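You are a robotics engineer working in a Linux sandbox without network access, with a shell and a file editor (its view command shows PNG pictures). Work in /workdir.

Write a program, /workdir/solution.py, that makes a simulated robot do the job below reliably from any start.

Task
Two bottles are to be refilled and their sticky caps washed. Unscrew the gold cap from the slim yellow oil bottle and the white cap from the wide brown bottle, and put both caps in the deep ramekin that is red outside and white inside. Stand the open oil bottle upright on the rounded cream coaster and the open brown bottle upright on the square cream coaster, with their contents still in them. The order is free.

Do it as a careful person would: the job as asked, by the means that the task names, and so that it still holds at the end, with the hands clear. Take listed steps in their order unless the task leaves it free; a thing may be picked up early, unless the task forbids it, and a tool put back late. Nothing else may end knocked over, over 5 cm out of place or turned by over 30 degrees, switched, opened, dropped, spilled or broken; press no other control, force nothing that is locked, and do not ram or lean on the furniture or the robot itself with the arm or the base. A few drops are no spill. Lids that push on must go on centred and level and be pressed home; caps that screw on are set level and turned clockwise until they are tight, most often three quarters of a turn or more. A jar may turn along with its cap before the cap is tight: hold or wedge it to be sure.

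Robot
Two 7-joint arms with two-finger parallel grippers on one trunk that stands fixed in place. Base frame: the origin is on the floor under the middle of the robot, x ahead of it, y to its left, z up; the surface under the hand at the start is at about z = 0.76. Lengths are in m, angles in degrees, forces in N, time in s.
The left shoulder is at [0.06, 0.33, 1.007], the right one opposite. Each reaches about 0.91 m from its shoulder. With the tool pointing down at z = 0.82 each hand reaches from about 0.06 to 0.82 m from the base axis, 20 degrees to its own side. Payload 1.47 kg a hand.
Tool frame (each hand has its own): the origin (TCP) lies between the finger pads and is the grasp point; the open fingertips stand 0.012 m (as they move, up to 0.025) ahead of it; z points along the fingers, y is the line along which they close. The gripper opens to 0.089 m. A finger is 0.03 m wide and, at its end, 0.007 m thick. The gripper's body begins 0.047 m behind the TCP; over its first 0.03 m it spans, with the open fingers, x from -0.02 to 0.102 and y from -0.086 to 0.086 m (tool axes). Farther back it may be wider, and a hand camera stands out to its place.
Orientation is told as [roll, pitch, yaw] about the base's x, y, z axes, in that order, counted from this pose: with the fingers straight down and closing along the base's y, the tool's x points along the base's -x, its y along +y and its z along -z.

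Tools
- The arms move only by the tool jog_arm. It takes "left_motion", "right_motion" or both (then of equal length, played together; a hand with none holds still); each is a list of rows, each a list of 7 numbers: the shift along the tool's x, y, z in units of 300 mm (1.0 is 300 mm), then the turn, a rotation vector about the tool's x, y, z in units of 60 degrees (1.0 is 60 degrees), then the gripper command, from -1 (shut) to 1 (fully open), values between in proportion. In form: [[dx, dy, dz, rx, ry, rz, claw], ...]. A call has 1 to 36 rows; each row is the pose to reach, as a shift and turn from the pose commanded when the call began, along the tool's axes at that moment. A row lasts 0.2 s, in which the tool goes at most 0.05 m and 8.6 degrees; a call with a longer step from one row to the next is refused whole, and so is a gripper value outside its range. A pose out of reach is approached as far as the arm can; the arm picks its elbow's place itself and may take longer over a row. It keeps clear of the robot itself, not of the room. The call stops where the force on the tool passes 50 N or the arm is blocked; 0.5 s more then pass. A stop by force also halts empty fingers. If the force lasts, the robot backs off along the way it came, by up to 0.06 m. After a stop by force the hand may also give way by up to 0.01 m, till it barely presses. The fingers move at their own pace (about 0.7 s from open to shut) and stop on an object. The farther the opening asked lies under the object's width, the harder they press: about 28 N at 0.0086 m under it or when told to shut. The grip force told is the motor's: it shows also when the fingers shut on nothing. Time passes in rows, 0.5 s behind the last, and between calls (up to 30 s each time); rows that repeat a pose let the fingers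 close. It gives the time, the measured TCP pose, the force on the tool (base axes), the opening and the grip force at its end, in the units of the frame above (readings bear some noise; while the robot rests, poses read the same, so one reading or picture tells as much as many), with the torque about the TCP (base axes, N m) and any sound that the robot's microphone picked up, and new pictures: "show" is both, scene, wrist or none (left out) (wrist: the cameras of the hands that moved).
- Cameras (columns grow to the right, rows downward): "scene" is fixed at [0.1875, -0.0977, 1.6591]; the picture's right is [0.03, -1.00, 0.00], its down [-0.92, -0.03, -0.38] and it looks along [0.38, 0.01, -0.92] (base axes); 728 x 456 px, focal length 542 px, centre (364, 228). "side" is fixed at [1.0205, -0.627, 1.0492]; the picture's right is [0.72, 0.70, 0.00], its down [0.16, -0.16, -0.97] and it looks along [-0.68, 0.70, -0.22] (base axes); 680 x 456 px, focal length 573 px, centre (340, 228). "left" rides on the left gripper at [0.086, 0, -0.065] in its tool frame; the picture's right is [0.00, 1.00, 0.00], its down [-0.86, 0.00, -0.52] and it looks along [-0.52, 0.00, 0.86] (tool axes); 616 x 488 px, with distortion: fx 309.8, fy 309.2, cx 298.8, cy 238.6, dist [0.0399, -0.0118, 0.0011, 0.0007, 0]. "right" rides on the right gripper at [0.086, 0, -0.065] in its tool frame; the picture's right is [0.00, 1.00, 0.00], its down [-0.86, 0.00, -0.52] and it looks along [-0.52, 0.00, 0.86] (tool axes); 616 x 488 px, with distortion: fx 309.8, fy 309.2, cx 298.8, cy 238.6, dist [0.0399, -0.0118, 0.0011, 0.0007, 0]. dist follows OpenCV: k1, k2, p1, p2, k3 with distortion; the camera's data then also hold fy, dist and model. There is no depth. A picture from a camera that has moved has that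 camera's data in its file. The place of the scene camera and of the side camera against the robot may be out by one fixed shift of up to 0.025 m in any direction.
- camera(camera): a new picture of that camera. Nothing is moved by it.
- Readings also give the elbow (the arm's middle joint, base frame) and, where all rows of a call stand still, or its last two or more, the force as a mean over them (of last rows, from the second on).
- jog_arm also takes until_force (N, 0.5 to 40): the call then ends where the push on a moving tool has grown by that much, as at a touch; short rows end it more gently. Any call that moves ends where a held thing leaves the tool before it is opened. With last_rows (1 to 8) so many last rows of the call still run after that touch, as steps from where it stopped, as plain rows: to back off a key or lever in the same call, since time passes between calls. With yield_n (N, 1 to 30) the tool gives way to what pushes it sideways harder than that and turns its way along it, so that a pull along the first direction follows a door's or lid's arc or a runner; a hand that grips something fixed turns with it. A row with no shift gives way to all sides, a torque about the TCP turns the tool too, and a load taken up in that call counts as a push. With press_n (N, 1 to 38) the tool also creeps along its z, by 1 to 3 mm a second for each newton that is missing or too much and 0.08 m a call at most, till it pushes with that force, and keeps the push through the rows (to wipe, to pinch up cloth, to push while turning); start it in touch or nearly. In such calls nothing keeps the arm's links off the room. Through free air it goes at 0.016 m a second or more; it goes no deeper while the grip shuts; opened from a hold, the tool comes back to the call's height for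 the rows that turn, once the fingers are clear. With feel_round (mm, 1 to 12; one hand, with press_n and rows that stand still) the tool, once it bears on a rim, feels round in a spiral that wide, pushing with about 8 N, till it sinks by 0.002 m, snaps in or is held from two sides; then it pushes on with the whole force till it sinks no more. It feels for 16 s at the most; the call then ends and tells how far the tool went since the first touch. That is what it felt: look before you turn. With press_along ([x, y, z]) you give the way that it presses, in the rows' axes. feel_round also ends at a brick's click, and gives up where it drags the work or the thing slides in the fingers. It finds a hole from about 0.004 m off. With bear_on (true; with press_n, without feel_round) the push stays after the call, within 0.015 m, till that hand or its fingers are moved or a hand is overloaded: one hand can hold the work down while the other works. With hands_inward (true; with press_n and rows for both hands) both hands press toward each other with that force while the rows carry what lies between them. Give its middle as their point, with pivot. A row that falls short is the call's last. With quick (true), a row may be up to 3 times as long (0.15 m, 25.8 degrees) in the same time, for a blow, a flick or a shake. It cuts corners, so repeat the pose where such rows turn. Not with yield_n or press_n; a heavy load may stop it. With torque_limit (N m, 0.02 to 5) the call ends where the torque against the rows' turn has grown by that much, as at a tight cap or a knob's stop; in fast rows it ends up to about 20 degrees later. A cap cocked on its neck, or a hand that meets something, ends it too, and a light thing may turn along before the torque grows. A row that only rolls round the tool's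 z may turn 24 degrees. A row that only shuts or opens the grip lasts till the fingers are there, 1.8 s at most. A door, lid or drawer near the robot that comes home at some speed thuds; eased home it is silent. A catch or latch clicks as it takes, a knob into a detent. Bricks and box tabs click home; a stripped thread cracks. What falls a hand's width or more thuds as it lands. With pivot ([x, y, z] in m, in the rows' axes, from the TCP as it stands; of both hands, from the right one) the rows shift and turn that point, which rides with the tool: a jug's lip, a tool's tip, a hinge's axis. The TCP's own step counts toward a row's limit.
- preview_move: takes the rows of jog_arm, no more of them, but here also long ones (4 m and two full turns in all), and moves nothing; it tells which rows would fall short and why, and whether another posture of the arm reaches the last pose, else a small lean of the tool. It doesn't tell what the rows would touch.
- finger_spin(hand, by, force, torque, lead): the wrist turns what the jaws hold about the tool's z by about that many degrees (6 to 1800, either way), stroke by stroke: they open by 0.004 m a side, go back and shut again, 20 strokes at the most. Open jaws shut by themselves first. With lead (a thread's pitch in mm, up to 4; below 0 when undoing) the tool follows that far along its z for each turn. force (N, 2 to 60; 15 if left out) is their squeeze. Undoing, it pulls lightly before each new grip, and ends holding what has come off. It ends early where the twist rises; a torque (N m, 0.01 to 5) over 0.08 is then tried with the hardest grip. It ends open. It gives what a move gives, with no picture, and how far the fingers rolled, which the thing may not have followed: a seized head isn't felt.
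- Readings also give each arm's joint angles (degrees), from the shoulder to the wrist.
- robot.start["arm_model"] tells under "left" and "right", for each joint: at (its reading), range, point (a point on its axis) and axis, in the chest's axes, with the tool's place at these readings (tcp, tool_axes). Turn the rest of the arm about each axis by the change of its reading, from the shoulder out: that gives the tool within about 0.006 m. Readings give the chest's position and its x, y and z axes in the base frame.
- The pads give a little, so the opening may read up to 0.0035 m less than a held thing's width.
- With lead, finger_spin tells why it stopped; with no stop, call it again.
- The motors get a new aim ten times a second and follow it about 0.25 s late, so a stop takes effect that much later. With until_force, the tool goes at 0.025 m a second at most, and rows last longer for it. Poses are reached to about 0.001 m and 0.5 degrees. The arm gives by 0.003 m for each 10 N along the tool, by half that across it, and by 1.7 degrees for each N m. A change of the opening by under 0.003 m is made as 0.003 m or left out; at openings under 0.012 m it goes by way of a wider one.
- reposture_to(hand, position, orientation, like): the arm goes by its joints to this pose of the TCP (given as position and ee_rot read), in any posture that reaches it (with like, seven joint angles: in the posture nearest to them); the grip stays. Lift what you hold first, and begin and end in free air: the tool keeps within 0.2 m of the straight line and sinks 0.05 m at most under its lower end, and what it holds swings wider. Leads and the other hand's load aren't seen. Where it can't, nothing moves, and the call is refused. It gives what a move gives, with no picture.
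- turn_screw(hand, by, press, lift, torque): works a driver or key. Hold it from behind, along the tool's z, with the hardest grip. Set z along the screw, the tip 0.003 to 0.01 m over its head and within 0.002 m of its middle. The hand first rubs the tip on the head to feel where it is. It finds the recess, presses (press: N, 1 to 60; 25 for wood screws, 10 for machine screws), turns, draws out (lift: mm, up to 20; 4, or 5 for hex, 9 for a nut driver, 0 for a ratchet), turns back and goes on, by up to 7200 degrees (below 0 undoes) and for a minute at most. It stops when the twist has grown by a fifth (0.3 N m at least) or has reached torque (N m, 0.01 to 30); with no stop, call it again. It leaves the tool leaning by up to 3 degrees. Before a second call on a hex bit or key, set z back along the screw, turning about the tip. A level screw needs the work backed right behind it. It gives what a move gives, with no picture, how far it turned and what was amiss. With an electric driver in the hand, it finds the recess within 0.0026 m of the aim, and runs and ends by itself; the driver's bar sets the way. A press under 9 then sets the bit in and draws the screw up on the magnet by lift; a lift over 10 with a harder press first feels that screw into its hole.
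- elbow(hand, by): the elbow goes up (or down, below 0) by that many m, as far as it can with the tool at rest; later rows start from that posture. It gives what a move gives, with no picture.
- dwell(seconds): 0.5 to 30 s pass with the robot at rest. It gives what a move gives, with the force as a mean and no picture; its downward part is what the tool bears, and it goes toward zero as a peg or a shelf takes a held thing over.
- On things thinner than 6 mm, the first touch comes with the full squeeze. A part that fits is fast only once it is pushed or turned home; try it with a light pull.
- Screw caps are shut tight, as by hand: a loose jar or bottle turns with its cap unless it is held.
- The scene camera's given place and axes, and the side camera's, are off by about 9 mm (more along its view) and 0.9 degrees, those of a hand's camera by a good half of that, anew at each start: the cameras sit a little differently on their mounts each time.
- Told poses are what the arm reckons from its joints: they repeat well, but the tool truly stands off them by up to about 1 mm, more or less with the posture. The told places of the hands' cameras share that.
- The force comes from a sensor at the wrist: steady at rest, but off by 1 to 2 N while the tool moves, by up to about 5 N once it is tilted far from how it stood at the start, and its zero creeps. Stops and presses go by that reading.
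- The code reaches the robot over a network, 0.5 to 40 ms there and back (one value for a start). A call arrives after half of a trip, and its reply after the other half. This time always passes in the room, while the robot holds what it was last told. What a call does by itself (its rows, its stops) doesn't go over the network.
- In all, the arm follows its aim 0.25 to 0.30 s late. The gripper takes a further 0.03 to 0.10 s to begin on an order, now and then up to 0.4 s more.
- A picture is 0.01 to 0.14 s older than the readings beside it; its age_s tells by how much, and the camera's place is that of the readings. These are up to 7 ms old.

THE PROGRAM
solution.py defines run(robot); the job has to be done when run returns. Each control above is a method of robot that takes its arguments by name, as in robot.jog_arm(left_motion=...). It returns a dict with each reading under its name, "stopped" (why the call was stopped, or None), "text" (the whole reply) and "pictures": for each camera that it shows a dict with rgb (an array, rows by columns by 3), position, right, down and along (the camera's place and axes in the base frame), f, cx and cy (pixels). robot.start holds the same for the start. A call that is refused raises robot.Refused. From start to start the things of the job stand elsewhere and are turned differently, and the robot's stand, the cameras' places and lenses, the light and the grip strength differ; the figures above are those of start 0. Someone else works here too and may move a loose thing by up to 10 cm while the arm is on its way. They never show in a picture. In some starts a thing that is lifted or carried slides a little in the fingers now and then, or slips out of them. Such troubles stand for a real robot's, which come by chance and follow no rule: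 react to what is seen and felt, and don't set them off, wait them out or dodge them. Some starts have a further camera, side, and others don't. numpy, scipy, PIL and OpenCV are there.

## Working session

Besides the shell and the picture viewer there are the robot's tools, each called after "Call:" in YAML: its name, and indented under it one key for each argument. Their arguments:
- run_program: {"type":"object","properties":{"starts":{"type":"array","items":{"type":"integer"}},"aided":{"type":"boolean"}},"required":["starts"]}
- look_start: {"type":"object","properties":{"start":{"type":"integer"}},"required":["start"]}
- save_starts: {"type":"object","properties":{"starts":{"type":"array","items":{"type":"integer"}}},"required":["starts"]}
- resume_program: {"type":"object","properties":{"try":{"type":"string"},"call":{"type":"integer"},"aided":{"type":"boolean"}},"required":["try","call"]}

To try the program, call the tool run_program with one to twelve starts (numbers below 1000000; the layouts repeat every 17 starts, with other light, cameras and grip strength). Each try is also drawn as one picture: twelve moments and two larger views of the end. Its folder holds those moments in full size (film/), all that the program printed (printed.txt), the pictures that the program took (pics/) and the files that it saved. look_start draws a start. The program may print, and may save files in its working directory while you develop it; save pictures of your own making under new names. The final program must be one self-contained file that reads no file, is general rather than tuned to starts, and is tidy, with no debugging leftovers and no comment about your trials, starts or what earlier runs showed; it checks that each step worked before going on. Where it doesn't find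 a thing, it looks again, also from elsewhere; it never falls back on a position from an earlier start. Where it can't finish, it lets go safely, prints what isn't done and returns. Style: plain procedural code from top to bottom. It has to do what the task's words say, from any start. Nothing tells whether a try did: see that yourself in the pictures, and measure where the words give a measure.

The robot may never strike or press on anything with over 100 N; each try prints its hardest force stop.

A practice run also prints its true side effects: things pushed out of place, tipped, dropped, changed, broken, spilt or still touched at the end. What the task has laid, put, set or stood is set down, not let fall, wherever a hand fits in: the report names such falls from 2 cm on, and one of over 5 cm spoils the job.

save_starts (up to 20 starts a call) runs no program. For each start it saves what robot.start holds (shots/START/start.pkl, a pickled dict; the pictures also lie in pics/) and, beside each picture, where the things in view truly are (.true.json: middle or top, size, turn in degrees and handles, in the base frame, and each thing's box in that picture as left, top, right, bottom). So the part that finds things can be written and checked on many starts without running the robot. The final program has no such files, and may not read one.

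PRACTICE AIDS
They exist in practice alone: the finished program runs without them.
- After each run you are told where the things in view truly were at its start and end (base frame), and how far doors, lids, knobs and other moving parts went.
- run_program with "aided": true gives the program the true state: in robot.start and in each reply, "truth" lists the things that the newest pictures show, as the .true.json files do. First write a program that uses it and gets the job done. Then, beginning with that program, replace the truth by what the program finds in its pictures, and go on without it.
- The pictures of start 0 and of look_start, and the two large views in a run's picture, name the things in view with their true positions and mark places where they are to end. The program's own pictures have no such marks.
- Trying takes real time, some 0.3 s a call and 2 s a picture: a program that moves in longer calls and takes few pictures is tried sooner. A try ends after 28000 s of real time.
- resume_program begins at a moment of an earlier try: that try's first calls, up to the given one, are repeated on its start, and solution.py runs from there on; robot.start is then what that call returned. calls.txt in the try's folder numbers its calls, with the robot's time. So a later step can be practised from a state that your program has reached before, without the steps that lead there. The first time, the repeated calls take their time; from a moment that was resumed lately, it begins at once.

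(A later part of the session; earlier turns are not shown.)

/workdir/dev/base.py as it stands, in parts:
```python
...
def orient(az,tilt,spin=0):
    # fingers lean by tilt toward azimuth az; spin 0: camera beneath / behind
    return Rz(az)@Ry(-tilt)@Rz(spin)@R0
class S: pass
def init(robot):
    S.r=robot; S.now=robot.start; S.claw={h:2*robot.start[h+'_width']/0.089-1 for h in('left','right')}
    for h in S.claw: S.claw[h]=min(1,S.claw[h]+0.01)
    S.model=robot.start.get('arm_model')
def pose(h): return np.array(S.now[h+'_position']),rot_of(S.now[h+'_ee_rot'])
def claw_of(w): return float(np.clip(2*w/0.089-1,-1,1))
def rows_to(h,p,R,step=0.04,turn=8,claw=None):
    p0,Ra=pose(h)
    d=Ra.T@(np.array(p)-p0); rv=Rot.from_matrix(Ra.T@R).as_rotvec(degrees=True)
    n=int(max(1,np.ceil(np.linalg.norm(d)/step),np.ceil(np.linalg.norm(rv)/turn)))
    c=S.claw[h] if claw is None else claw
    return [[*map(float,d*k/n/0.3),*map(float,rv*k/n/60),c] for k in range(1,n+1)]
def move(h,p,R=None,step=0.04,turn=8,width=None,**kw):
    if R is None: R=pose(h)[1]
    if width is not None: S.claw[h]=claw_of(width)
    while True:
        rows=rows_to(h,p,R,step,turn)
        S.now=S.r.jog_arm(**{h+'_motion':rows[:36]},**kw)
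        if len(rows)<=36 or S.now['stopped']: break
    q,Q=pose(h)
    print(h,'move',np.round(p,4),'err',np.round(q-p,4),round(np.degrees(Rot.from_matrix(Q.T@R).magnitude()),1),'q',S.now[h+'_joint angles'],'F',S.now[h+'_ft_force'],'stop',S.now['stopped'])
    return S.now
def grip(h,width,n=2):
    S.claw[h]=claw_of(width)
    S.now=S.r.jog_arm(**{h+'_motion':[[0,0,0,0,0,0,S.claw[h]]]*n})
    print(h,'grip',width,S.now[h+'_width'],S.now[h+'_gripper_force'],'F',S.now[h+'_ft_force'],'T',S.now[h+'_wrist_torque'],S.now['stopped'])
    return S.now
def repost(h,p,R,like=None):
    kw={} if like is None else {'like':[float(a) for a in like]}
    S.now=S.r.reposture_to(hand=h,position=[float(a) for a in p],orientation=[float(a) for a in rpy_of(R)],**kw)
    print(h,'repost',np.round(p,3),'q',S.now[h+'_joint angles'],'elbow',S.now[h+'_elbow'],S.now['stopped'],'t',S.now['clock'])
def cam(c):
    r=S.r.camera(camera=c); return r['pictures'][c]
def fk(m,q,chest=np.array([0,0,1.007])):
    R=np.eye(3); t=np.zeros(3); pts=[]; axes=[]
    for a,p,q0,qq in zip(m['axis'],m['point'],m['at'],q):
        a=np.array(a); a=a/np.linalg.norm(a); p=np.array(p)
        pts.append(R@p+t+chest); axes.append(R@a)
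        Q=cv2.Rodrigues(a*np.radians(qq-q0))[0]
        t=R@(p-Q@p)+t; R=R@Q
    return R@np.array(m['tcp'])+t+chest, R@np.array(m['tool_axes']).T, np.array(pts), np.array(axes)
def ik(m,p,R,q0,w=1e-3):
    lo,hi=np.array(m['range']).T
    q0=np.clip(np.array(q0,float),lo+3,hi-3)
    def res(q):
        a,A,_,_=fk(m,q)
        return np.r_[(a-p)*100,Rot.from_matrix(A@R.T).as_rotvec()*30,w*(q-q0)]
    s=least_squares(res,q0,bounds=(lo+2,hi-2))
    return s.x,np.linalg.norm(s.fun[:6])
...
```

View /workdir/view/a.png

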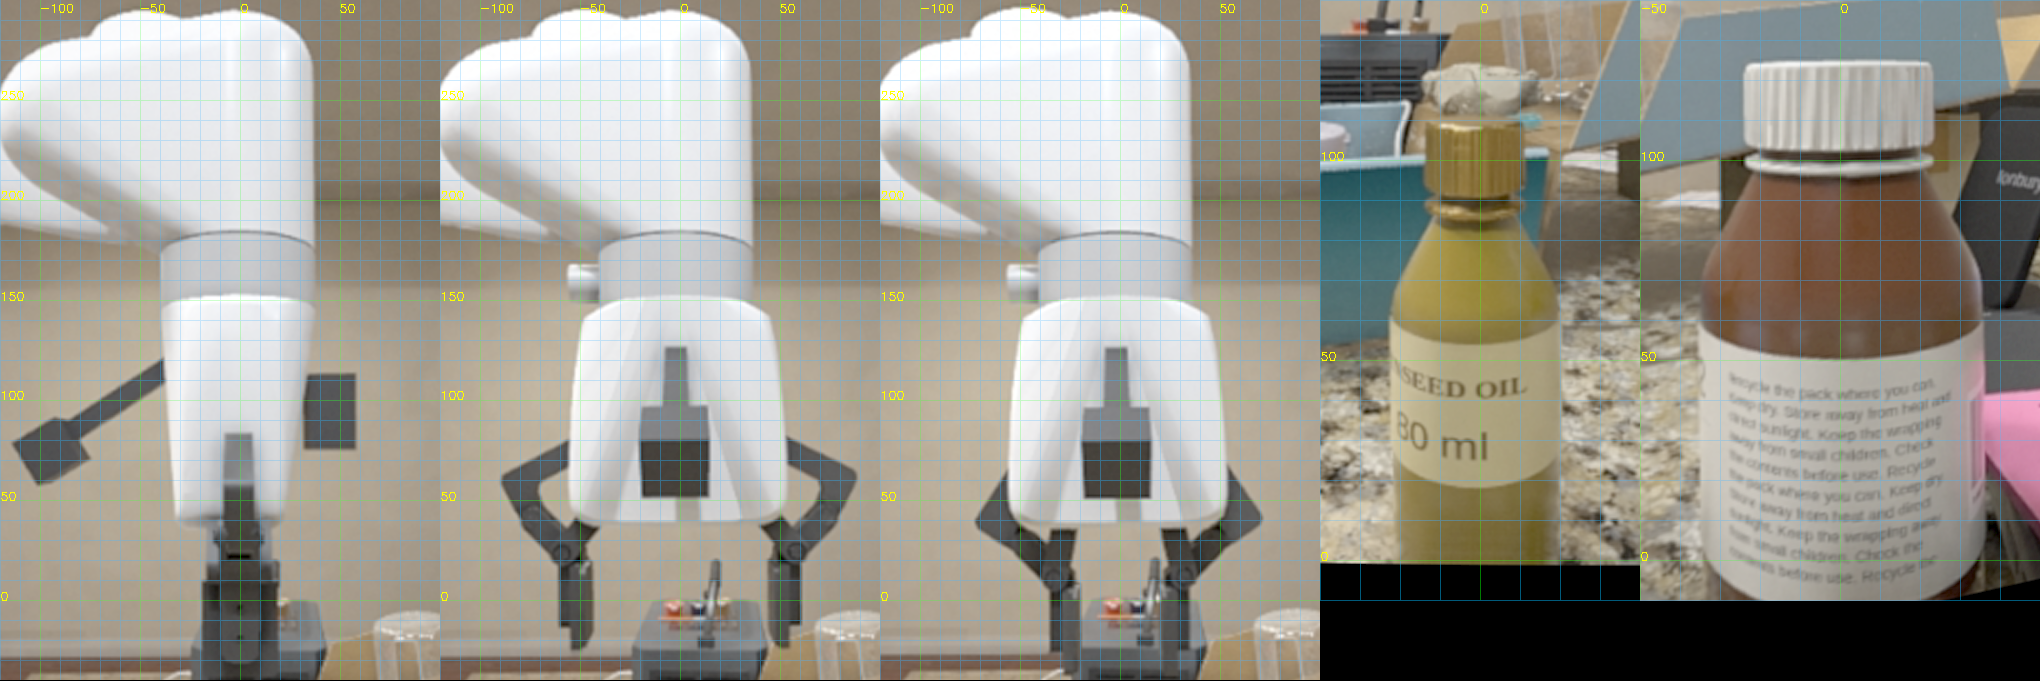

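```bash
cd /workdir; python3 - <<'E'
import sys; sys.path.insert(0,'dev')
from base import *
np.set_printoptions(suppress=True,linewidth=200)
d=pickle.load(open('shots/0/start.pkl','rb'))
m=d['arm_model']['left']
for P in ([0.69,-0.223,0.824],[0.55,-0.2,0.818],[0.42,-0.15,0.818]):
  print(P)
  for al in (-100,-85,-70,-55,-40,-25,-10,5):
    R=orient(al,60)
    for q0 in ([50,40,0,80,0,0,150],[50,40,0,80,0,0,-150],[50,40,0,80,150,20,0],[50,40,0,80,-150,20,0]):
        q,e=ik(m,np.array(P),R,q0,w=3e-3)
        pts=fk(m,q)[2]
        if e<0.1: print(al,np.round(q),round(e,3),'elb',np.round(pts[3],3),'wr',np.round(pts[5],3))
E
```

```text
[0.69, -0.223, 0.824]
-85 [18. 81. 44. 43. 20. 34. 96.] 0.005 elb [0.329 0.203 1.016] wr [ 0.596 -0.013  0.94 ]
-85 [ 42.  79. -29.  38.  99.  56.  83.] 0.013 elb [0.297 0.151 1.02 ] wr [ 0.596 -0.021  0.955]
-70 [ 12.  78.  51.  62.   3.   8. 116.] 0.004 elb [0.338 0.227 1.035] wr [ 0.547 -0.03   0.919]
-70 [ 47.  68. -20.  55. 101.  36.  79.] 0.007 elb [0.27  0.128 1.069] wr [ 0.549 -0.054  0.96 ]
-55 [ 21.  72.  34.  67.  -5.  -9. 147.] 0.003 elb [0.323 0.198 1.055] wr [ 0.515 -0.046  0.892]
-55 [  18.   75.   32.   61.  -47.   -7. -173.] 0.01 elb [0.331 0.21  1.039] wr [ 0.553 -0.012  0.882]
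-55 [ 49.  67. -13.  56. 105.  16.  79.] 0.011 elb [0.257 0.118 1.075] wr [ 0.51  -0.096  0.96 ]
-40 [ 42.  68.   2.  67.  15. -15. 165.] 0.001 elb [0.274 0.132 1.07 ] wr [ 0.486 -0.077  0.884]
-40 [  44.   68.   -8.   67.  -11.  -15. -162.] 0.001 elb [0.273 0.132 1.07 ] wr [ 0.513 -0.045  0.885]
-40 [ 53.  72. -12.  49. 100.  -3.  94.] 0.027 elb [0.244 0.1   1.049] wr [ 0.475 -0.142  0.943]
-40 [  32.   71.    6.   49. -102.   -2.  -86.] 0.025 elb [0.305 0.168 1.055] wr [ 0.577 -0.029  0.952]
-25 [ 70.  80. -44.  59.  61.  -1. 173.] 0.02 elb [0.198 0.066 1.019] wr [ 0.458 -0.125  0.882]
-25 [  64.   74.  -38.   67.    7.   -7. -142.] 0.003 elb [0.216 0.08  1.051] wr [ 0.489 -0.078  0.895]
-25 [  35.   66.   11.   57. -103.   18.  -79.] 0.01 elb [0.292 0.157 1.077] wr [ 0.535 -0.068  0.96 ]
-10 [  70.   79.  -52.   60.   -4.   11. -112.] 0.004 elb [0.198 0.067 1.032] wr [ 0.478 -0.114  0.923]
-10 [ 37.  69.  19.  53. -98.  38. -79.] 0.008 elb [0.283 0.142 1.066] wr [ 0.499 -0.114  0.96 ]
5 [ 62.  84. -43.  35. -19.  40. -96.] 0.011 elb [0.23  0.086 1.001] wr [ 0.467 -0.167  0.941]
5 [ 43.  83.  31.  30. -98.  59. -86.] 0.025 elb [0.258 0.108 0.999] wr [ 0.473 -0.166  0.952]
[0.55, -0.2, 0.818]
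-100 [-5. 73. 61. 87.  6. 24. 92.] 0.003 elb [0.35  0.308 1.068] wr [0.512 0.025 0.94 ]
-100 [ 46.  52. -16.  81.  91.  60.  57.] 0.003 elb [0.252 0.151 1.147] wr [0.521 0.001 0.977]
-85 [ -7.  74.  62.  98. -15.   2. 117.] 0.004 elb [0.352 0.321 1.063] wr [0.463 0.024 0.911]
-85 [  40.   73.  -25.   56.  -78.  -58. -113.] 0.01 elb [0.298 0.157 1.048] wr [0.6   0.034 0.916]
-85 [ 45.  46.  -7.  91. 102.  42.  53.] 0.004 elb [0.238 0.16  1.174] wr [ 0.473 -0.015  0.981]
-85 [  13.   79.   45.   48. -160.  -34.  -86.] 0.005 elb [0.339 0.227 1.029] wr [0.607 0.017 0.946]
-70 [  5.  62.  43. 102. -28. -20. 154.] 0.004 elb [0.333 0.269 1.109] wr [0.434 0.022 0.882]
-70 [  30.   56.    4.   90.  -62.  -35. -147.] 0.005 elb [0.294 0.191 1.127] wr [0.504 0.045 0.886]
-70 [ 39.  44.   7.  93. 120.  23.  40.] 0.004 elb [0.241 0.173 1.183] wr [ 0.441 -0.043  0.992]
-70 [   4.   69.   52.   75. -173.   -7.  -66.] 0.006 elb [0.341 0.27  1.084] wr [0.547 0.01  0.968]
-55 [ 30.  52.  17. 105.  -9. -34. 169.] 0.002 elb [0.278 0.185 1.15 ] wr [ 0.394 -0.003  0.877]
-55 [  45.   51.   -4.  103.  -23.  -36. -165.] 0.001 elb [0.248 0.15  1.152] wr [0.422 0.016 0.878]
-55 [ 42.  44.   6.  89. 157.  13.  14.] 0.001 elb [0.234 0.164 1.182] wr [ 0.433 -0.066  1.005]
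-55 [  15.   52.   36.   87. -173.   10.  -39.] 0.007 elb [0.301 0.233 1.152] wr [ 0.483 -0.022  0.993]
-40 [ 50.  51.   4. 104.  21. -36. 167.] 0.001 elb [0.224 0.129 1.152] wr [ 0.347 -0.052  0.877]
-40 [  64.   52.  -18.  105.    7.  -34. -168.] 0.002 elb [0.188 0.102 1.15 ] wr [ 0.368 -0.026  0.877]
-40 [ 78.  52. -35.  87. 173.  10.  37.] 0.007 elb [0.142 0.085 1.154] wr [ 0.38  -0.117  0.994]
-40 [  53.   44.   -7.   89. -159.   13.  -12.] 0.0 elb [0.211 0.142 1.181] wr [ 0.425 -0.074  1.006]
-25 [ 67.  56.  -7.  91.  60. -33. 151.] 0.005 elb [0.174 0.083 1.128] wr [ 0.311 -0.129  0.884]
-25 [  89.   62.  -42.  102.   28.  -21. -155.] 0.003 elb [0.102 0.054 1.111] wr [ 0.339 -0.066  0.882]
-25 [ 91.  68. -52.  75. 173.  -6.  66.] 0.006 elb [0.098 0.046 1.086] wr [ 0.341 -0.179  0.969]
-25 [  57.   44.  -10.   92. -121.   21.  -38.] 0.004 elb [0.197 0.132 1.182] wr [ 0.403 -0.08   0.993]
-10 [ 55.  72.  23.  57.  79. -57. 114.] 0.009 elb [0.213 0.079 1.052] wr [ 0.312 -0.229  0.915]
-10 [ 102.   74.  -62.   98.   15.    1. -119.] 0.004 elb [0.046 0.038 1.063] wr [ 0.333 -0.094  0.91 ]
-10 [ 82.  78. -47.  49. 162. -33.  85.] 0.005 elb [0.138 0.044 1.031] wr [ 0.33  -0.238  0.947]
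-10 [  51.   45.    5.   91. -102.   40.  -53.] 0.004 elb [0.212 0.137 1.175] wr [ 0.373 -0.107  0.981]
5 [100.  73. -62.  88.  -5.  23. -93.] 0.003 elb [0.057 0.038 1.067] wr [ 0.329 -0.143  0.938]
5 [ 49.  52.  14.  82. -91.  59. -57.] 0.003 elb [0.221 0.123 1.149] wr [ 0.352 -0.153  0.977]
[0.42, -0.15, 0.818]
-100 [-23.  73.  67. 123. -21.   4. 112.] 0.003 elb [0.342 0.397 1.075] wr [0.39  0.087 0.917]
-100 [  40.   54.  -14.   95.  -84.  -63. -142.] 0.003 elb [0.274 0.169 1.136] wr [0.508 0.082 0.889]
-100 [ 44.  31.  -4. 116.  97.  51.  40.] 0.003 elb [0.203 0.198 1.232] wr [0.404 0.04  0.992]
-100 [  -7.   73.   61.   86. -173.  -27.  -90.] 0.004 elb [0.351 0.32  1.069] wr [0.532 0.048 0.941]
-85 [ -9.  57.  48. 125. -49. -23. 158.] 0.005 elb [0.328 0.331 1.137] wr [0.37  0.096 0.88 ]
-85 [  35.   45.   -3.  115.  -64.  -51. -159.] 0.002 elb [0.263 0.193 1.177] wr [0.426 0.101 0.88 ]
-85 [ 41.  27.   4. 121. 117.  38.  32.] 0.002 elb [0.193 0.209 1.244] wr [0.364 0.027 0.997]
-85 [ -15.   68.   64.  103. -173.   -6.  -82.] 0.006 elb [0.343 0.355 1.096] wr [0.477 0.064 0.951]
-70 [ 25.  41.  18. 131. -28. -46. 173.] 0.002 elb [0.263 0.219 1.194] wr [0.325 0.083 0.876]
-70 [  43.   40.   -3.  128.  -34.  -51. -170.] 0.002 elb [0.229 0.175 1.197] wr [0.346 0.09  0.876]
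-70 [ 42.  26.   8. 122. 145.  29.  18.] 0.002 elb [0.184 0.208 1.249] wr [0.338 0.009 1.004]
-70 [ -15.   59.   63.  116. -173.   14.  -67.] 0.008 elb [0.326 0.353 1.139] wr [0.418 0.061 0.967]
-55 [ 42.  39.  11. 133.  -0. -52. 172.] 0.002 elb [0.219 0.171 1.202] wr [0.267 0.05  0.876]
-55 [  59.   39.   -8.  133.   -6.  -52. -173.] 0.002 elb [0.183 0.142 1.203] wr [0.283 0.061 0.876]
-55 [ 64.  25. -11. 122. 173.  27.  10.] 0.006 elb [0.144 0.179 1.25 ] wr [ 0.308 -0.013  1.006]
-55 [  14.   32.   38.  122. -173.   27.  -26.] 0.012 elb [0.236 0.254 1.235] wr [0.345 0.016 1.   ]
-40 [ 57.  40.   7. 130.  28. -52. 170.] 0.002 elb [0.178 0.135 1.199] wr [0.219 0.001 0.877]
-40 [  76.   40.  -15.  132.   21.  -48. -173.] 0.002 elb [0.127 0.111 1.198] wr [0.233 0.019 0.876]
-40 [119.  54. -62. 118. 173.  19.  60.] 0.01 elb [-0.023  0.087  1.158] wr [ 0.228 -0.075  0.974]
-40 [  59.   25.   -4.  122. -152.   29.  -15.] 0.001 elb [0.151 0.184 1.25 ] wr [ 0.297 -0.021  1.005]
-25 [ 69.  44.   4. 119.  57. -52. 161.] 0.002 elb [0.144 0.105 1.183] wr [ 0.183 -0.067  0.879]
-25 [ 100.   48.  -32.  125.   50.  -35. -173.] 0.005 elb [0.042 0.081 1.169] wr [ 0.196 -0.035  0.876]
-25 [122.  66. -64. 107. 173.  -0.  79.] 0.006 elb [-0.046  0.069  1.104] wr [ 0.201 -0.13   0.954]
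-25 [  63.   26.   -3.  121. -124.   36.  -30.] 0.002 elb [0.143 0.174 1.246] wr [ 0.272 -0.039  0.998]
-10 [ 67.  52.  13. 100.  80. -61. 145.] 0.003 elb [0.154 0.085 1.148] wr [ 0.171 -0.15   0.887]
-10 [ 128.   71.  -65.  124.   26.   -1. -119.] 0.004 elb [-0.079  0.077  1.08 ] wr [ 0.203 -0.044  0.909]
-10 [116.  72. -62.  91. 173. -22.  89.] 0.005 elb [-0.022  0.052  1.075] wr [ 0.197 -0.188  0.943]
-10 [  61.   30.    5.  117. -102.   48.  -39.] 0.003 elb [0.149 0.162 1.236] wr [ 0.247 -0.071  0.993]
5 [ 62.  65.  24.  76.  88. -76. 134.] 0.004 elb [0.174 0.068 1.089] wr [ 0.186 -0.226  0.896]
5 [128.  72. -69. 115.   7.  20. -94.] 0.003 elb [-0.075  0.075  1.08 ] wr [ 0.198 -0.093  0.937]
5 [103.  74. -51.  69. 164. -45. 101.] 0.004 elb [0.036 0.037 1.054] wr [ 0.206 -0.244  0.929]
5 [ 58.  35.  13. 109. -87.  63. -43.] 0.003 elb [0.161 0.144 1.216] wr [ 0.23  -0.115  0.99 ]
```

```bash
cd /workdir; cat >> dev/base.py <<'E'
def truth(name,near=None):
    L=[t for t in S.truth if t['name']==name]
    if near is not None: L.sort(key=lambda t:np.linalg.norm(np.array(t['centre'][:2])-near[:2]))
    return np.array(L[0]['centre'])
def show(tag,h):
    n=S.now; print(tag,'t',n['clock'],h,n[h+'_position'],n[h+'_ee_rot'],'w',n[h+'_width'],n[h+'_gripper_force'],'F',n[h+'_ft_force'],'T',n[h+'_wrist_torque'],'q7',n[h+'_joint angles'][6],'stop',n['stopped'],
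      {k:v for k,v in n.items() if not k.startswith(('left_','right_','chest')) and k not in('text','truth','pictures','stopped','clock')})
def tr(names=('oil bottle','vitamin bottle','lid')):
    r=S.r.camera(camera='side')
    print('   TRUTH',[(t['name'],t['centre'],t['yaw'],t['tilt']) for t in r.get('truth',[]) if t['name'] in names])
Z=np.array([0,0,1.])
def hdir(a): return np.array([np.cos(np.radians(a)),np.sin(np.radians(a)),0])
def tip_ahead(w): return 0.012+0.055*np.cos(np.arcsin((w/2-0.0090)/0.055))-0.0420
E
cat > dev/e2.py <<'E'
def run(robot):
    init(robot); S.truth=robot.start['truth']
    T=0.76
    b=truth('oil bottle'); c=truth('round clay coaster'); r=truth('ramekin')
    R=orient(35,8,180)
    p=np.array([b[0],b[1],T+0.125])
    q,e=ik(S.model['right'],p+0.1*Z,R,[30,30,0,80,0,60,0]); print(q,e)
    move('left',[0.35,0.3,1.1])
    repost('right',p+0.1*Z,R,q)
    cam('right')
    move('right',p,R,width=0.06)
    grip('right',0,4); show('grip','right')
    move('right',p+0.03*Z,R,step=0.01); S.now=robot.dwell(seconds=0.5); show('lifted','right'); cam('right')
    R=orient(20,8,180)
    p=np.array([c[0],c[1],T+0.125+0.008])
    move('right',p+0.02*Z,R,step=0.03); tr()
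    move('right',p-0.005*Z,R,step=0.002,until_force=3); show('down','right')
    grip('right',0.06,3); tr()
    al=-20
    R=orient(al,0,180)
    move('right',p+0.06*Z,R)
    RL=orient(al,60); h=np.array([c[0],c[1],T+0.008+0.056])-0.003*hdir(al)
    pre=h-0.07*hdir(al)+0.06*Z
    q,e=ik(S.model['left'],pre,RL,[35,60,11,70,-103,25,-70]); print(q,e)
    repost('left',pre,RL,q)
    move('left',h-0.05*hdir(al)+0.01*Z,RL,step=0.02); cam('left')
    move('left',h,RL,step=0.01); cam('left')
    grip('left',0,4); show('hold','left'); tr()
    R=orient(al-40,0,180)
    move('right',p+0.03*Z,R,width=0.04); cam('right')
    move('right',p+0.001*Z,R,step=0.01); show('at cap','right'); show('','left'); tr()
    for k in range(3):
        S.now=robot.finger_spin(hand='right',by=-80,force=30,torque=1.5,lead=-2.5)
        show('spin','right'); show('','left'); tr()
        print(S.now['text'][:600])
E
cat dev/base.py dev/e2.py > solution.py
```

```text
(no output)
```

Call:
run_program:
  starts: [0]
  aided: true

```text
start 0: the program ran to its end; ended at 49 s after 31 calls; force stops 1, the hardest at 50 N; side effects: ramekin tipped; ramekin was pushed out of place; amber bottle is still touched; picture: runs/003_start0/film.png
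truly, at the start (base frame, m): oil bottle middle [0.621, 0.071, 0.816], turned -26.0 degrees; lid middle [0.621, 0.071, 0.868], turned -26.0 degrees; ramekin middle [0.494, -0.141, 0.783], turned -24.0 degrees; vitamin bottle middle [0.722, 0.059, 0.823], turned -96.0 degrees; lid middle [0.722, 0.059, 0.88], turned -96.0 degrees; round clay coaster middle [0.69, -0.223, 0.764], turned -30.0 degrees; square clay coaster middle [0.473, -0.269, 0.764], turned 164.0 degrees; used paper towel middle [0.394, 0.247, 0.765], its own corners [[0.346, 0.277, 0.763], [0.392, 0.19, 0.765], [0.442, 0.216, 0.763], [0.397, 0.304, 0.764]], 100% lying open; wheel speed dial middle [0.462, 0.331, 0.799], turned to 0.0 degrees (shut 0.0, open 180.0); used paper towel middle [0.384, 0.271, 0.77], its own corners [[0.34, 0.333, 0.769], [0.402, 0.195, 0.768], [0.429, 0.209, 0.771], [0.367, 0.347, 0.771]], 90% lying open; wheel head middle [0.458, 0.396, 0.841], turned -90.0 degrees; clear plastic film middle [0.438, 0.051, 0.773], its own corners [[0.354, 0.121, 0.76], [0.341, 0.001, 0.76], [0.522, -0.019, 0.76], [0.536, 0.098, 0.76]], 99% lying open; cardboard box middle [0.476, 0.336, 0.801], turned -71.0 degrees; clay mould tube middle [0.571, 0.245, 0.784], turned -90.0 degrees; clear parts tray middle [0.436, 0.045, 0.769], turned -90.0 degrees; splash pan middle [0.458, 0.396, 0.827], turned -79.0 degrees
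truly, at the end (base frame, m): oil bottle middle [0.691, -0.223, 0.825], turned -40.0 degrees; lid middle [0.691, -0.223, 0.879], turned 145.0 degrees; ramekin middle [0.597, 0.17, 0.804], turned -88.0 degrees; vitamin bottle middle [0.722, 0.059, 0.823], turned -96.0 degrees; lid middle [0.722, 0.059, 0.88], turned -96.0 degrees; round clay coaster middle [0.69, -0.223, 0.764], turned -30.0 degrees; square clay coaster middle [0.473, -0.269, 0.764], turned 164.0 degrees; sticky note pad middle [0.801, 0.06, 0.784], turned -95.0 degrees; laptop docking station middle [0.819, 0.084, 0.771], turned -109.0 degrees; toffee bag middle [0.905, 0.047, 0.785], turned -105.0 degrees; clear parts tray middle [0.436, 0.045, 0.769], turned -90.0 degrees; clear plastic film middle [0.438, 0.051, 0.773], its own corners [[0.354, 0.121, 0.76], [0.341, 0.001, 0.76], [0.522, -0.019, 0.76], [0.536, 0.098, 0.76]], 99% lying open; tea light carton middle [1.012, -0.049, 0.794], turned -100.0 degrees; instruction leaflet middle [0.427, 0.039, 0.76], its own corners [[0.338, 0.097, 0.76], [0.358, -0.041, 0.76], [0.516, -0.018, 0.76], [0.496, 0.12, 0.76]], 100% lying open; tea light carton lid middle [1.012, -0.047, 0.829], turned to -0.0 degrees (shut 0.0, open 170.0); label printer plug middle [0.787, 0.15, 0.772], turned -109.0 degrees
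truly, parts that move: wheel speed dial turns from 0 (shut) to 180 (open) degrees: 0 at the start, 0 to 0 on the way, 0 at the end; tea light carton lid turns from 0 (shut) to 170 (open) degrees: -0 at the start, -0 to -0 on the way, -0 at the end
ght_elbow: [0.2731, -0.2719, 1.2071]
ch
spin t 40.9 right [0.6911, -0.2224, 0.8954] [-0.2, -0.5, -133.5] w 0.0357 0.0 F [-0.1, -0.1, 0.1] T [0.02, -0.01, 0.0] q7 -35.0 stop None {'stops so far': '1, the hardest at 50 N', 'fingers rolled': -80.0, 'strokes': 2}
 t 40.9 left [0.6852, -0.2199, 0.8118] [0.8, -60.6, -21.2] w 0.0389 27.0 F [0.9, 0.0, -0.7] T [-0.01, 0.14, -0.1] q7 -73.5 stop None {'stops so far': '1, the hardest at 50 N', 'fingers rolled': -80.0, 'strokes': 2}
   TRUTH [('oil bottle', [0.691, -0.223, 0.825], -40.0, 0), ('lid', [0.691, -0.223, 0.878], 65.0, 0), ('vitamin bottle', [0.722, 0.059, 0.823], -96.0, 0), ('lid', [0.722, 0.059, 0.88], -96.0, 0)]
clock: 40.9
left_position: [0.6852, -0.2199, 0.8118]
left_ee_rot: [0.8, -60.6, -21.2]
left_ft_force: [0.9, 0.0, -0.7]
left_mean force: [1.13, 0.18, -0.67]
left_wrist_torque: [-0.01, 0.14, -0.1]
left_width: 0.0389
left_gripper_force: 27.0
left_joint angles: [36.7, 66.1, 10.4, 58.3, -104.1, 23.3, -73.5]
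left_elbow: [0.286, 0.1502, 1.0779]
right_position: [0.6911, -0.2224, 0.8954]
right_ee_rot: [-0.2, -0.5, -133.5]
right_ft_force: [-0.1, -0.1, 0.1]
right_mean force: [-0.16, -0.16, 0.25]
right_wrist_torque: [0.02, -0.01, 0.0]
right_width: 0.0357
right_gripper_force: 0.0
right_joint angles: [6.5, 3
spin t 48.7 right [0.691, -0.223, 0.896] [-0.5, 0.2, -53.2] w 0.0357 0.1 F [0.0, -0.2, 0.2] T [0.03, 0.01, 0.0] q7 -110.3 stop None {'stops so far': '1, the hardest at 50 N', 'fingers rolled': -80.0, 'strokes': 2}
 t 48.7 left [0.6853, -0.2198, 0.8119] [0.8, -60.6, -21.3] w 0.0389 27.3 F [1.1, 0.6, -0.7] T [-0.01, 0.11, -0.12] q7 -73.5 stop None {'stops so far': '1, the hardest at 50 N', 'fingers rolled': -80.0, 'strokes': 2}
   TRUTH [('oil bottle', [0.691, -0.223, 0.825], -40.0, 1), ('lid', [0.691, -0.223, 0.879], 145.0, 1), ('vitamin bottle', [0.722, 0.059, 0.823], -96.0, 0), ('lid', [0.722, 0.059, 0.88], -96.0, 0)]
clock: 48.7
left_position: [0.6853, -0.2198, 0.8119]
left_ee_rot: [0.8, -60.6, -21.3]
left_ft_force: [1.1, 0.6, -0.7]
left_mean force: [1.36, 0.27, -0.43]
left_wrist_torque: [-0.01, 0.11, -0.12]
left_width: 0.0389
left_gripper_force: 27.3
left_joint angles: [36.7, 66.1, 10.4, 58.3, -104.1, 23.4, -73.5]
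left_elbow: [0.286, 0.1502, 1.0779]
right_position: [0.691, -0.223, 0.896]
right_ee_rot: [-0.5, 0.2, -53.2]
right_ft_force: [0.0, -0.2, 0.2]
right_mean force: [-0.35, 0.05, 0.18]
right_wrist_torque: [0.03, 0.01, 0.0]
right_width: 0.0357
right_gripper_force: 0.1
right_joint angles: [-3.3, 39.2, 1
```

```bash
cd /workdir; grep -v "^left_\|^right_\|^clock\|^ch" runs/003_start0/printed.txt | cut -c1-260 | head -42
```

```text
[34.78888583 40.30278637  1.40604298 58.80960143 -1.07325073 72.90236571
  1.0369726 ] 0.0002659224662654089
left move [0.35 0.3  1.1 ] err [-0.0006  0.0001  0.0001] 0.1 q [33.4, -38.5, -18.1, 126.5, -11.0, 90.5, -161.0] F [0.3, 0.0, 0.0] stop None
right repost [0.621 0.071 0.985] q [35.0, 40.1, 1.1, 59.2, -0.9, 72.7, 0.9] elbow [0.2472, -0.198, 1.1971] None t 5.2
right move [0.621 0.071 0.885] err [-0.0005  0.0002  0.0004] 0.1 q [34.8, 42.2, 1.3, 72.0, -1.2, 57.9, 1.1] F [0.2, -0.4, -0.3] stop None
right grip 0 0.0235 27.8 F [0.0, -0.1, -0.1] T [0.01, 0.0, 0.0] None
grip t 8.3 right [0.6214, 0.0713, 0.8856] [0.1, 7.9, -144.9] w 0.0235 27.8 F [0.0, -0.1, -0.1] T [0.01, 0.0, 0.0] q7 1.1 stop None {"right joints allow a turn about the tool's z of": [190.0, -190.0]}
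right move [0.621 0.071 0.915] err [-0.0002  0.      0.0003] 0.2 q [34.7, 41.0, 1.4, 69.0, -1.2, 62.1, 1.1] F [0.1, 0.0, -1.7] stop None
lifted t 10.4 right [0.6209, 0.071, 0.9152] [0.1, 7.9, -144.9] w 0.0235 28.2 F [0.0, -0.1, -1.5] T [0.01, 0.01, 0.0] q7 1.1 stop None {}
right move [ 0.69  -0.223  0.913] err [-0.0013  0.0007 -0.0023] 0.4 q [12.4, 29.4, -4.1, 88.6, 4.7, 54.1, -13.5] F [-0.1, 0.0, -1.4] stop None
   TRUTH [('oil bottle', [0.689, -0.222, 0.842], -41.0, 0), ('lid', [0.689, -0.223, 0.894], -41.0, 0), ('vitamin bottle', [0.722, 0.059, 0.823], -96.0, 0), ('lid', [0.722, 0.059, 0.88], -96.0, 0)]
right move [ 0.69  -0.223  0.888] err [ 0.0004 -0.0007  0.0053] 0.3 q [12.3, 30.7, -4.0, 89.5, 4.8, 51.9, -13.7] F [0.3, -0.1, 0.0] stop stopped in row 12 (right hand): the force on the tool changed by as much as was asked; the commanded pose now lies on the r
down t 16.2 right [0.6904, -0.2237, 0.8933] [-0.2, 8.2, -160.1] w 0.0235 27.7 F [0.3, -0.1, 0.0] T [0.01, 0.02, 0.0] q7 -13.7 stop stopped in row 12 (right hand): the force on the tool changed by as much as was asked; the commanded pose now lies on the row's l
right grip 0.06 0.0597 0.0 F [0.1, -0.1, -0.1] T [0.01, 0.01, 0.0] None
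   TRUTH [('oil bottle', [0.691, -0.223, 0.824], -41.0, 0), ('lid', [0.691, -0.223, 0.876], -41.0, 0), ('vitamin bottle', [0.722, 0.059, 0.823], -96.0, 0), ('lid', [0.722, 0.059, 0.88], -96.0, 0)]
right move [ 0.69  -0.223  0.953] err [-0.0003  0.     -0.0008] 0.2 q [17.1, 35.8, -11.3, 70.0, 6.7, 74.9, 26.2] F [0.2, -0.1, 0.0] stop None
[  36.84624668   44.76640094   11.52589998   83.25927829 -106.04161457
   26.84336389  -66.5304601 ] 8.970858493366149e-05
left repost [ 0.621 -0.198  0.884] q [37.8, 44.6, 10.4, 83.2, -106.0, 26.6, -65.9] elbow [0.246, 0.1741, 1.179] None t 22.4
left move [ 0.6402 -0.2049  0.834 ] err [ 0.0019 -0.0017  0.0171] 2.2 q [36.8, 52.4, 10.7, 75.1, -102.4, 24.5, -70.7] F [2.6, -0.5, 19.5] stop None
left move [ 0.6872 -0.222   0.824 ] err [-0.0021  0.0024 -0.0128] 0.5 q [36.7, 66.2, 10.6, 58.2, -103.9, 23.7, -73.3] F [-0.8, 1.9, 5.7] stop None
left grip 0 0.0391 27.9 F [-0.7, 1.4, 6.4] T [0.2, 0.85, -0.14] None
hold t 27.1 left [0.6851, -0.2201, 0.8117] [0.4, -60.7, -20.6] w 0.0391 27.9 F [-0.7, 1.4, 6.4] T [0.2, 0.85, -0.14] q7 -72.9 stop None {"left joints allow a turn about the tool's z of": [100.0, -290.0]}
   TRUTH [('oil bottle', [0.692, -0.223, 0.824], -41.0, 0), ('lid', [0.692, -0.223, 0.876], -41.0, 0), ('vitamin bottle', [0.722, 0.059, 0.823], -96.0, 0), ('lid', [0.722, 0.059, 0.88], -96.0, 0)]
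right move [ 0.69  -0.223  0.923] err [-0.0002  0.0001 -0.0003] 0.3 q [21.5, 37.3, -17.5, 73.5, 11.0, 71.1, 63.9] F [-0.3, 0.2, 0.5] stop None
right move [ 0.69  -0.223  0.894] err [0.0006 0.     0.0001] 0.3 q [21.6, 38.2, -17.1, 76.8, 11.3, 66.5, 63.3] F [0.1, 0.1, 0.0] stop None
at cap t 30.1 right [0.6906, -0.223, 0.8941] [-0.1, 0.2, 120.2] w 0.0397 0.1 F [0.1, 0.1, 0.0] T [-0.01, 0.0, 0.0] q7 63.3 stop None {"right joints allow a turn about the tool's z of": [120.0, -260.0]}
 t 30.1 left [0.6853, -0.2201, 0.8117] [0.4, -60.7, -20.6] w 0.0391 27.5 F [-1.1, 1.6, 6.5] T [0.2, 0.84, -0.16] q7 -72.9 stop None {"right joints allow a turn about the tool's z of": [120.0, -260.0]}
   TRUTH [('oil bottle', [0.692, -0.223, 0.824], -41.0, 0), ('lid', [0.692, -0.223, 0.876], -41.0, 0), ('vitamin bottle', [0.722, 0.059, 0.823], -96.0, 0), ('lid', [0.722, 0.059, 0.88], -96.0, 0)]
spin t 34.1 right [0.6905, -0.2227, 0.8946] [0.1, 0.0, 146.8] w 0.0235 28.0 F [-0.6, -0.1, 0.1] T [-0.01, -0.07, 0.06] q7 38.5 stop the force on the tool passed its limit at 50 N (the readings are from after the stop); the commanded pose is now the measured on
 t 34.1 left [0.685, -0.2197, 0.8118] [0.9, -60.4, -21.4] w 0.0389 27.1 F [0.9, 0.5, 1.3] T [0.02, 0.23, -0.14] q7 -73.7 stop the force on the tool passed its limit at 50 N (the readings are from after the stop); the commanded pose is now the measured one {'st
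   TRUTH [('oil bottle', [0.691, -0.223, 0.825], -40.0, 1), ('lid', [0.691, -0.223, 0.877], -15.0, 1), ('vitamin bottle', [0.722, 0.059, 0.823], -96.0, 0), ('lid', [0.722, 0.059, 0.88], -96.0, 0)]
spin t 40.9 right [0.6911, -0.2224, 0.8954] [-0.2, -0.5, -133.5] w 0.0357 0.0 F [-0.1, -0.1, 0.1] T [0.02, -0.01, 0.0] q7 -35.0 stop None {'stops so far': '1, the hardest at 50 N', 'fingers rolled': -80.0, 'strokes': 2}
 t 40.9 left [0.6852, -0.2199, 0.8118] [0.8, -60.6, -21.2] w 0.0389 27.0 F [0.9, 0.0, -0.7] T [-0.01, 0.14, -0.1] q7 -73.5 stop None {'stops so far': '1, the hardest at 50 N', 'fingers rolled': -80.0, 'strokes': 2}
   TRUTH [('oil bottle', [0.691, -0.223, 0.825], -40.0, 0), ('lid', [0.691, -0.223, 0.878], 65.0, 0), ('vitamin bottle', [0.722, 0.059, 0.823], -96.0, 0), ('lid', [0.722, 0.059, 0.88], -96.0, 0)]
spin t 48.7 right [0.691, -0.223, 0.896] [-0.5, 0.2, -53.2] w 0.0357 0.1 F [0.0, -0.2, 0.2] T [0.03, 0.01, 0.0] q7 -110.3 stop None {'stops so far': '1, the hardest at 50 N', 'fingers rolled': -80.0, 'strokes': 2}
 t 48.7 left [0.6853, -0.2198, 0.8119] [0.8, -60.6, -21.3] w 0.0389 27.3 F [1.1, 0.6, -0.7] T [-0.01, 0.11, -0.12] q7 -73.5 stop None {'stops so far': '1, the hardest at 50 N', 'fingers rolled': -80.0, 'strokes': 2}
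   TRUTH [('oil bottle', [0.691, -0.223, 0.825], -40.0, 1), ('lid', [0.691, -0.223, 0.879], 145.0, 1), ('vitamin bottle', [0.722, 0.059, 0.823], -96.0, 0), ('lid', [0.722, 0.059, 0.88], -96.0, 0)]
```

View /workdir/runs/003_start0/film.png

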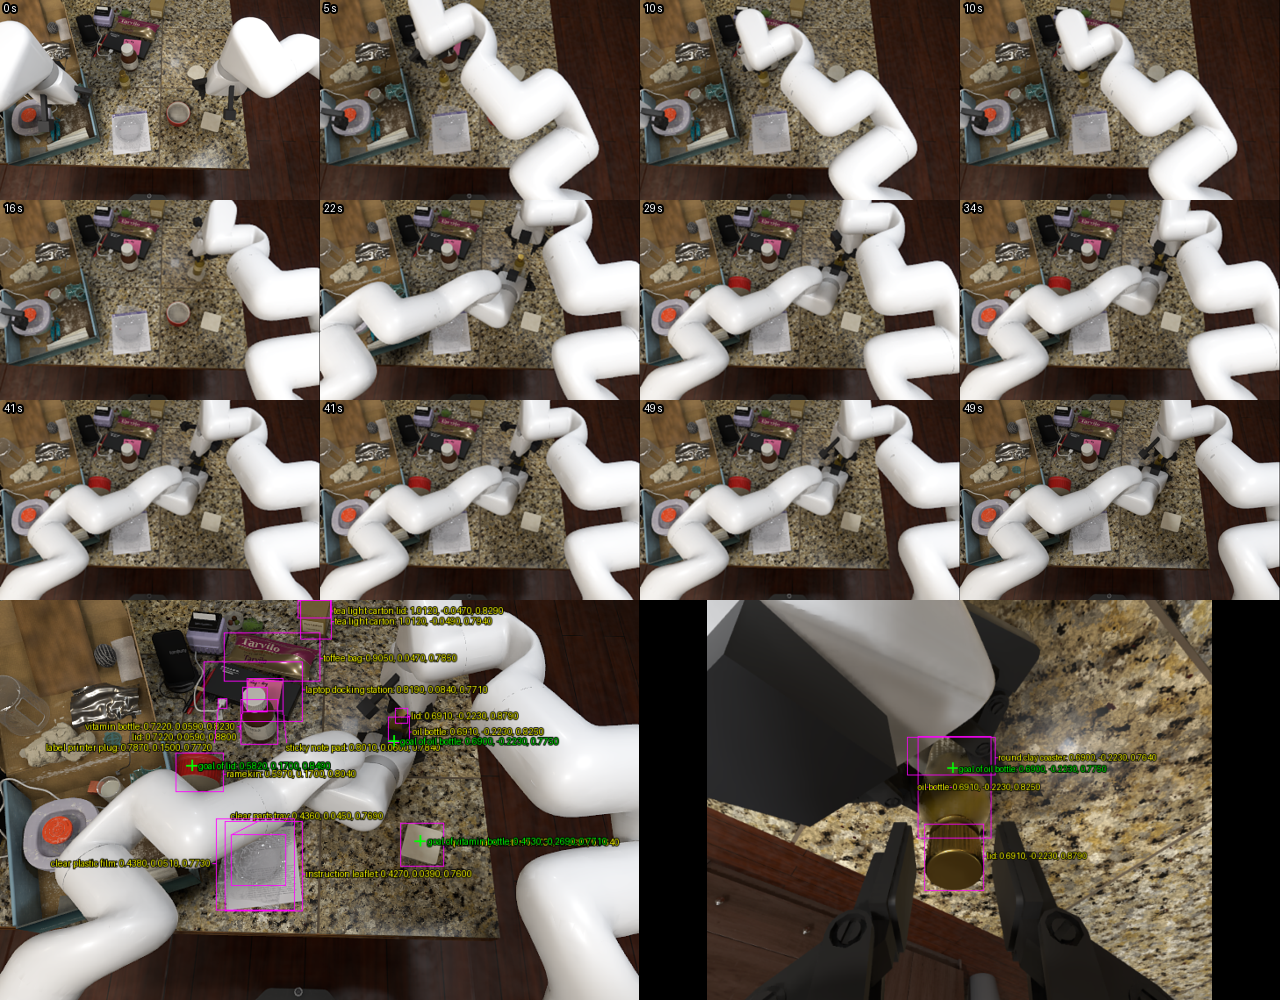

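```bash
cd /workdir; python3 - <<'E'
s=open('dev/base.py').read()
s=s.replace("""    S.model=robot.start.get('arm_model')
""","""    S.model=robot.start.get('arm_model'); S.cmd={}; sync()
def sync(*hs):
    for h in hs or ('left','right'): S.cmd[h]=pose(h)
""")
s=s.replace("    p0,Ra=pose(h)\n","    p0,Ra=S.cmd[h]\n")
s=s.replace("if R is None: R=pose(h)[1]","if R is None: R=S.cmd[h][1]")
s=s.replace("""        if len(rows)<=36 or S.now['stopped']: break
""","""        p0,Ra=S.cmd[h]; l=np.array(rows[:36][-1])
        S.cmd[h]=(p0+Ra@l[:3]*0.3,Ra@Rot.from_rotvec(l[3:6]*60,degrees=True).as_matrix())
        if S.now['stopped']: sync(h)
        if len(rows)<=36 or S.now['stopped']: break
""")
s=s.replace("    print(h,'repost'","    sync(h)\n    print(h,'repost'")
s=s.replace("'q',S.now[h+'_joint angles'],'F',S.now[h+'_ft_force'],'stop'","'q',np.round(S.now[h+'_joint angles']).astype(int),'F',S.now[h+'_ft_force'],'T',S.now[h+'_wrist_torque'],'stop'")
open('dev/base.py','w').write(s)
E
cat > dev/e3.py <<'E'
def run(robot):
    init(robot); S.truth=robot.start['truth']
    T=0.76
    c=truth('round clay coaster'); r=truth('ramekin')
    move('left',[0.35,0.3,1.1])
    name='vitamin bottle'; top=0.129; dia=0.045; tilt=18
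    b=truth(name)
    R=orient(30,tilt,180); zax=R[:,2]
    g=np.array([0,0,top-0.008])-0.012*zax
    p=np.array([b[0],b[1],T])+g
    q,e=ik(S.model['right'],p+0.1*Z,R,[30,30,0,80,0,60,0]); print(q,e)
    repost('right',p+0.1*Z,R,q)
    cam('right')
    move('right',p,R,width=0.075)
    grip('right',0,4); show('grip','right')
    move('right',p+0.03*Z,R,step=0.01); S.now=robot.dwell(seconds=0.5); show('lifted','right'); cam('right')
    R=orient(10,tilt,180); g=np.array([0,0,top-0.008])-0.012*R[:,2]
    st=np.array([0.66,-0.12,T])
    p=st+g
    move('right',p+0.02*Z,R,step=0.03); tr()
    move('right',p-0.005*Z,R,step=0.002,until_force=3); show('down','right')
    grip('right',0.075,3); tr()
    al=-70+90
    al=-15
    R=orient(al,0,180)
    p=st+Z*(top-0.016+tip_ahead(dia))
    move('right',p+0.06*Z,R)
    al=-65
    RL=orient(al,60); h=st+0.058*Z-0.003*hdir(al)
    pre=h-0.05*hdir(al)+0.12*Z
    move('right',p+0.1*Z+0.1*hdir(-90),orient(al,0,180))
    q,e=ik(S.model['left'],pre,RL,[40,50,0,80,110,25,60]); print(q,e)
    repost('left',pre+0.08*Z-0.05*hdir(al),RL,q)
    move('left',pre,RL)
    move('left',h-0.04*hdir(al)+0.02*Z,RL,step=0.02); cam('left')
    move('left',h,RL,step=0.01); cam('left')
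    grip('left',0,4); show('hold','left'); tr()
    R=orient(al-40,0,180)
    move('right',p+0.1*Z,R,width=dia+0.012)
    move('right',p+0.03*Z,R); cam('right')
    move('right',p,R,step=0.01); show('at cap','right'); show('','left'); tr()
    z=0
    for k in range(9):
        grip('right',0,3)
        for a in ([-30,-20,0,40] if k==0 else [40]):
            move('right',p+Z*(z+0.0025*(a+40)/360),orient(al+a,0,180),turn=12 if k else 5)
        z+=0.0025*80/360
        show('   ','left')
        move('right',p+Z*(z+0.003),step=0.002)
        if S.now['right_ft_force'][2]>-2: break
        move('right',p+Z*z,step=0.002)
        grip('right',dia+0.01,1)
        move('right',p+Z*z,orient(al-40,0,180),turn=20)
        tr()
    move('right',p+Z*0.04,step=0.005); tr(); cam('right'); cam('left')
    R=orient(0,0,180)
    move('right',[r[0],r[1],0.95],R);  cam('right')
    move('right',[r[0],r[1],0.84],R);  cam('right')
    move('right',[r[0],r[1],0.78],R,step=0.004,until_force=3); show('in','right'); cam('right'); tr()
    grip('right',dia+0.004,2); tr()
    move('right',[r[0],r[1],0.95],R,step=0.02);  cam('right'); tr(('lid','ramekin'))
E
cat dev/base.py dev/e3.py > solution.py
```

```text
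(no output)
```

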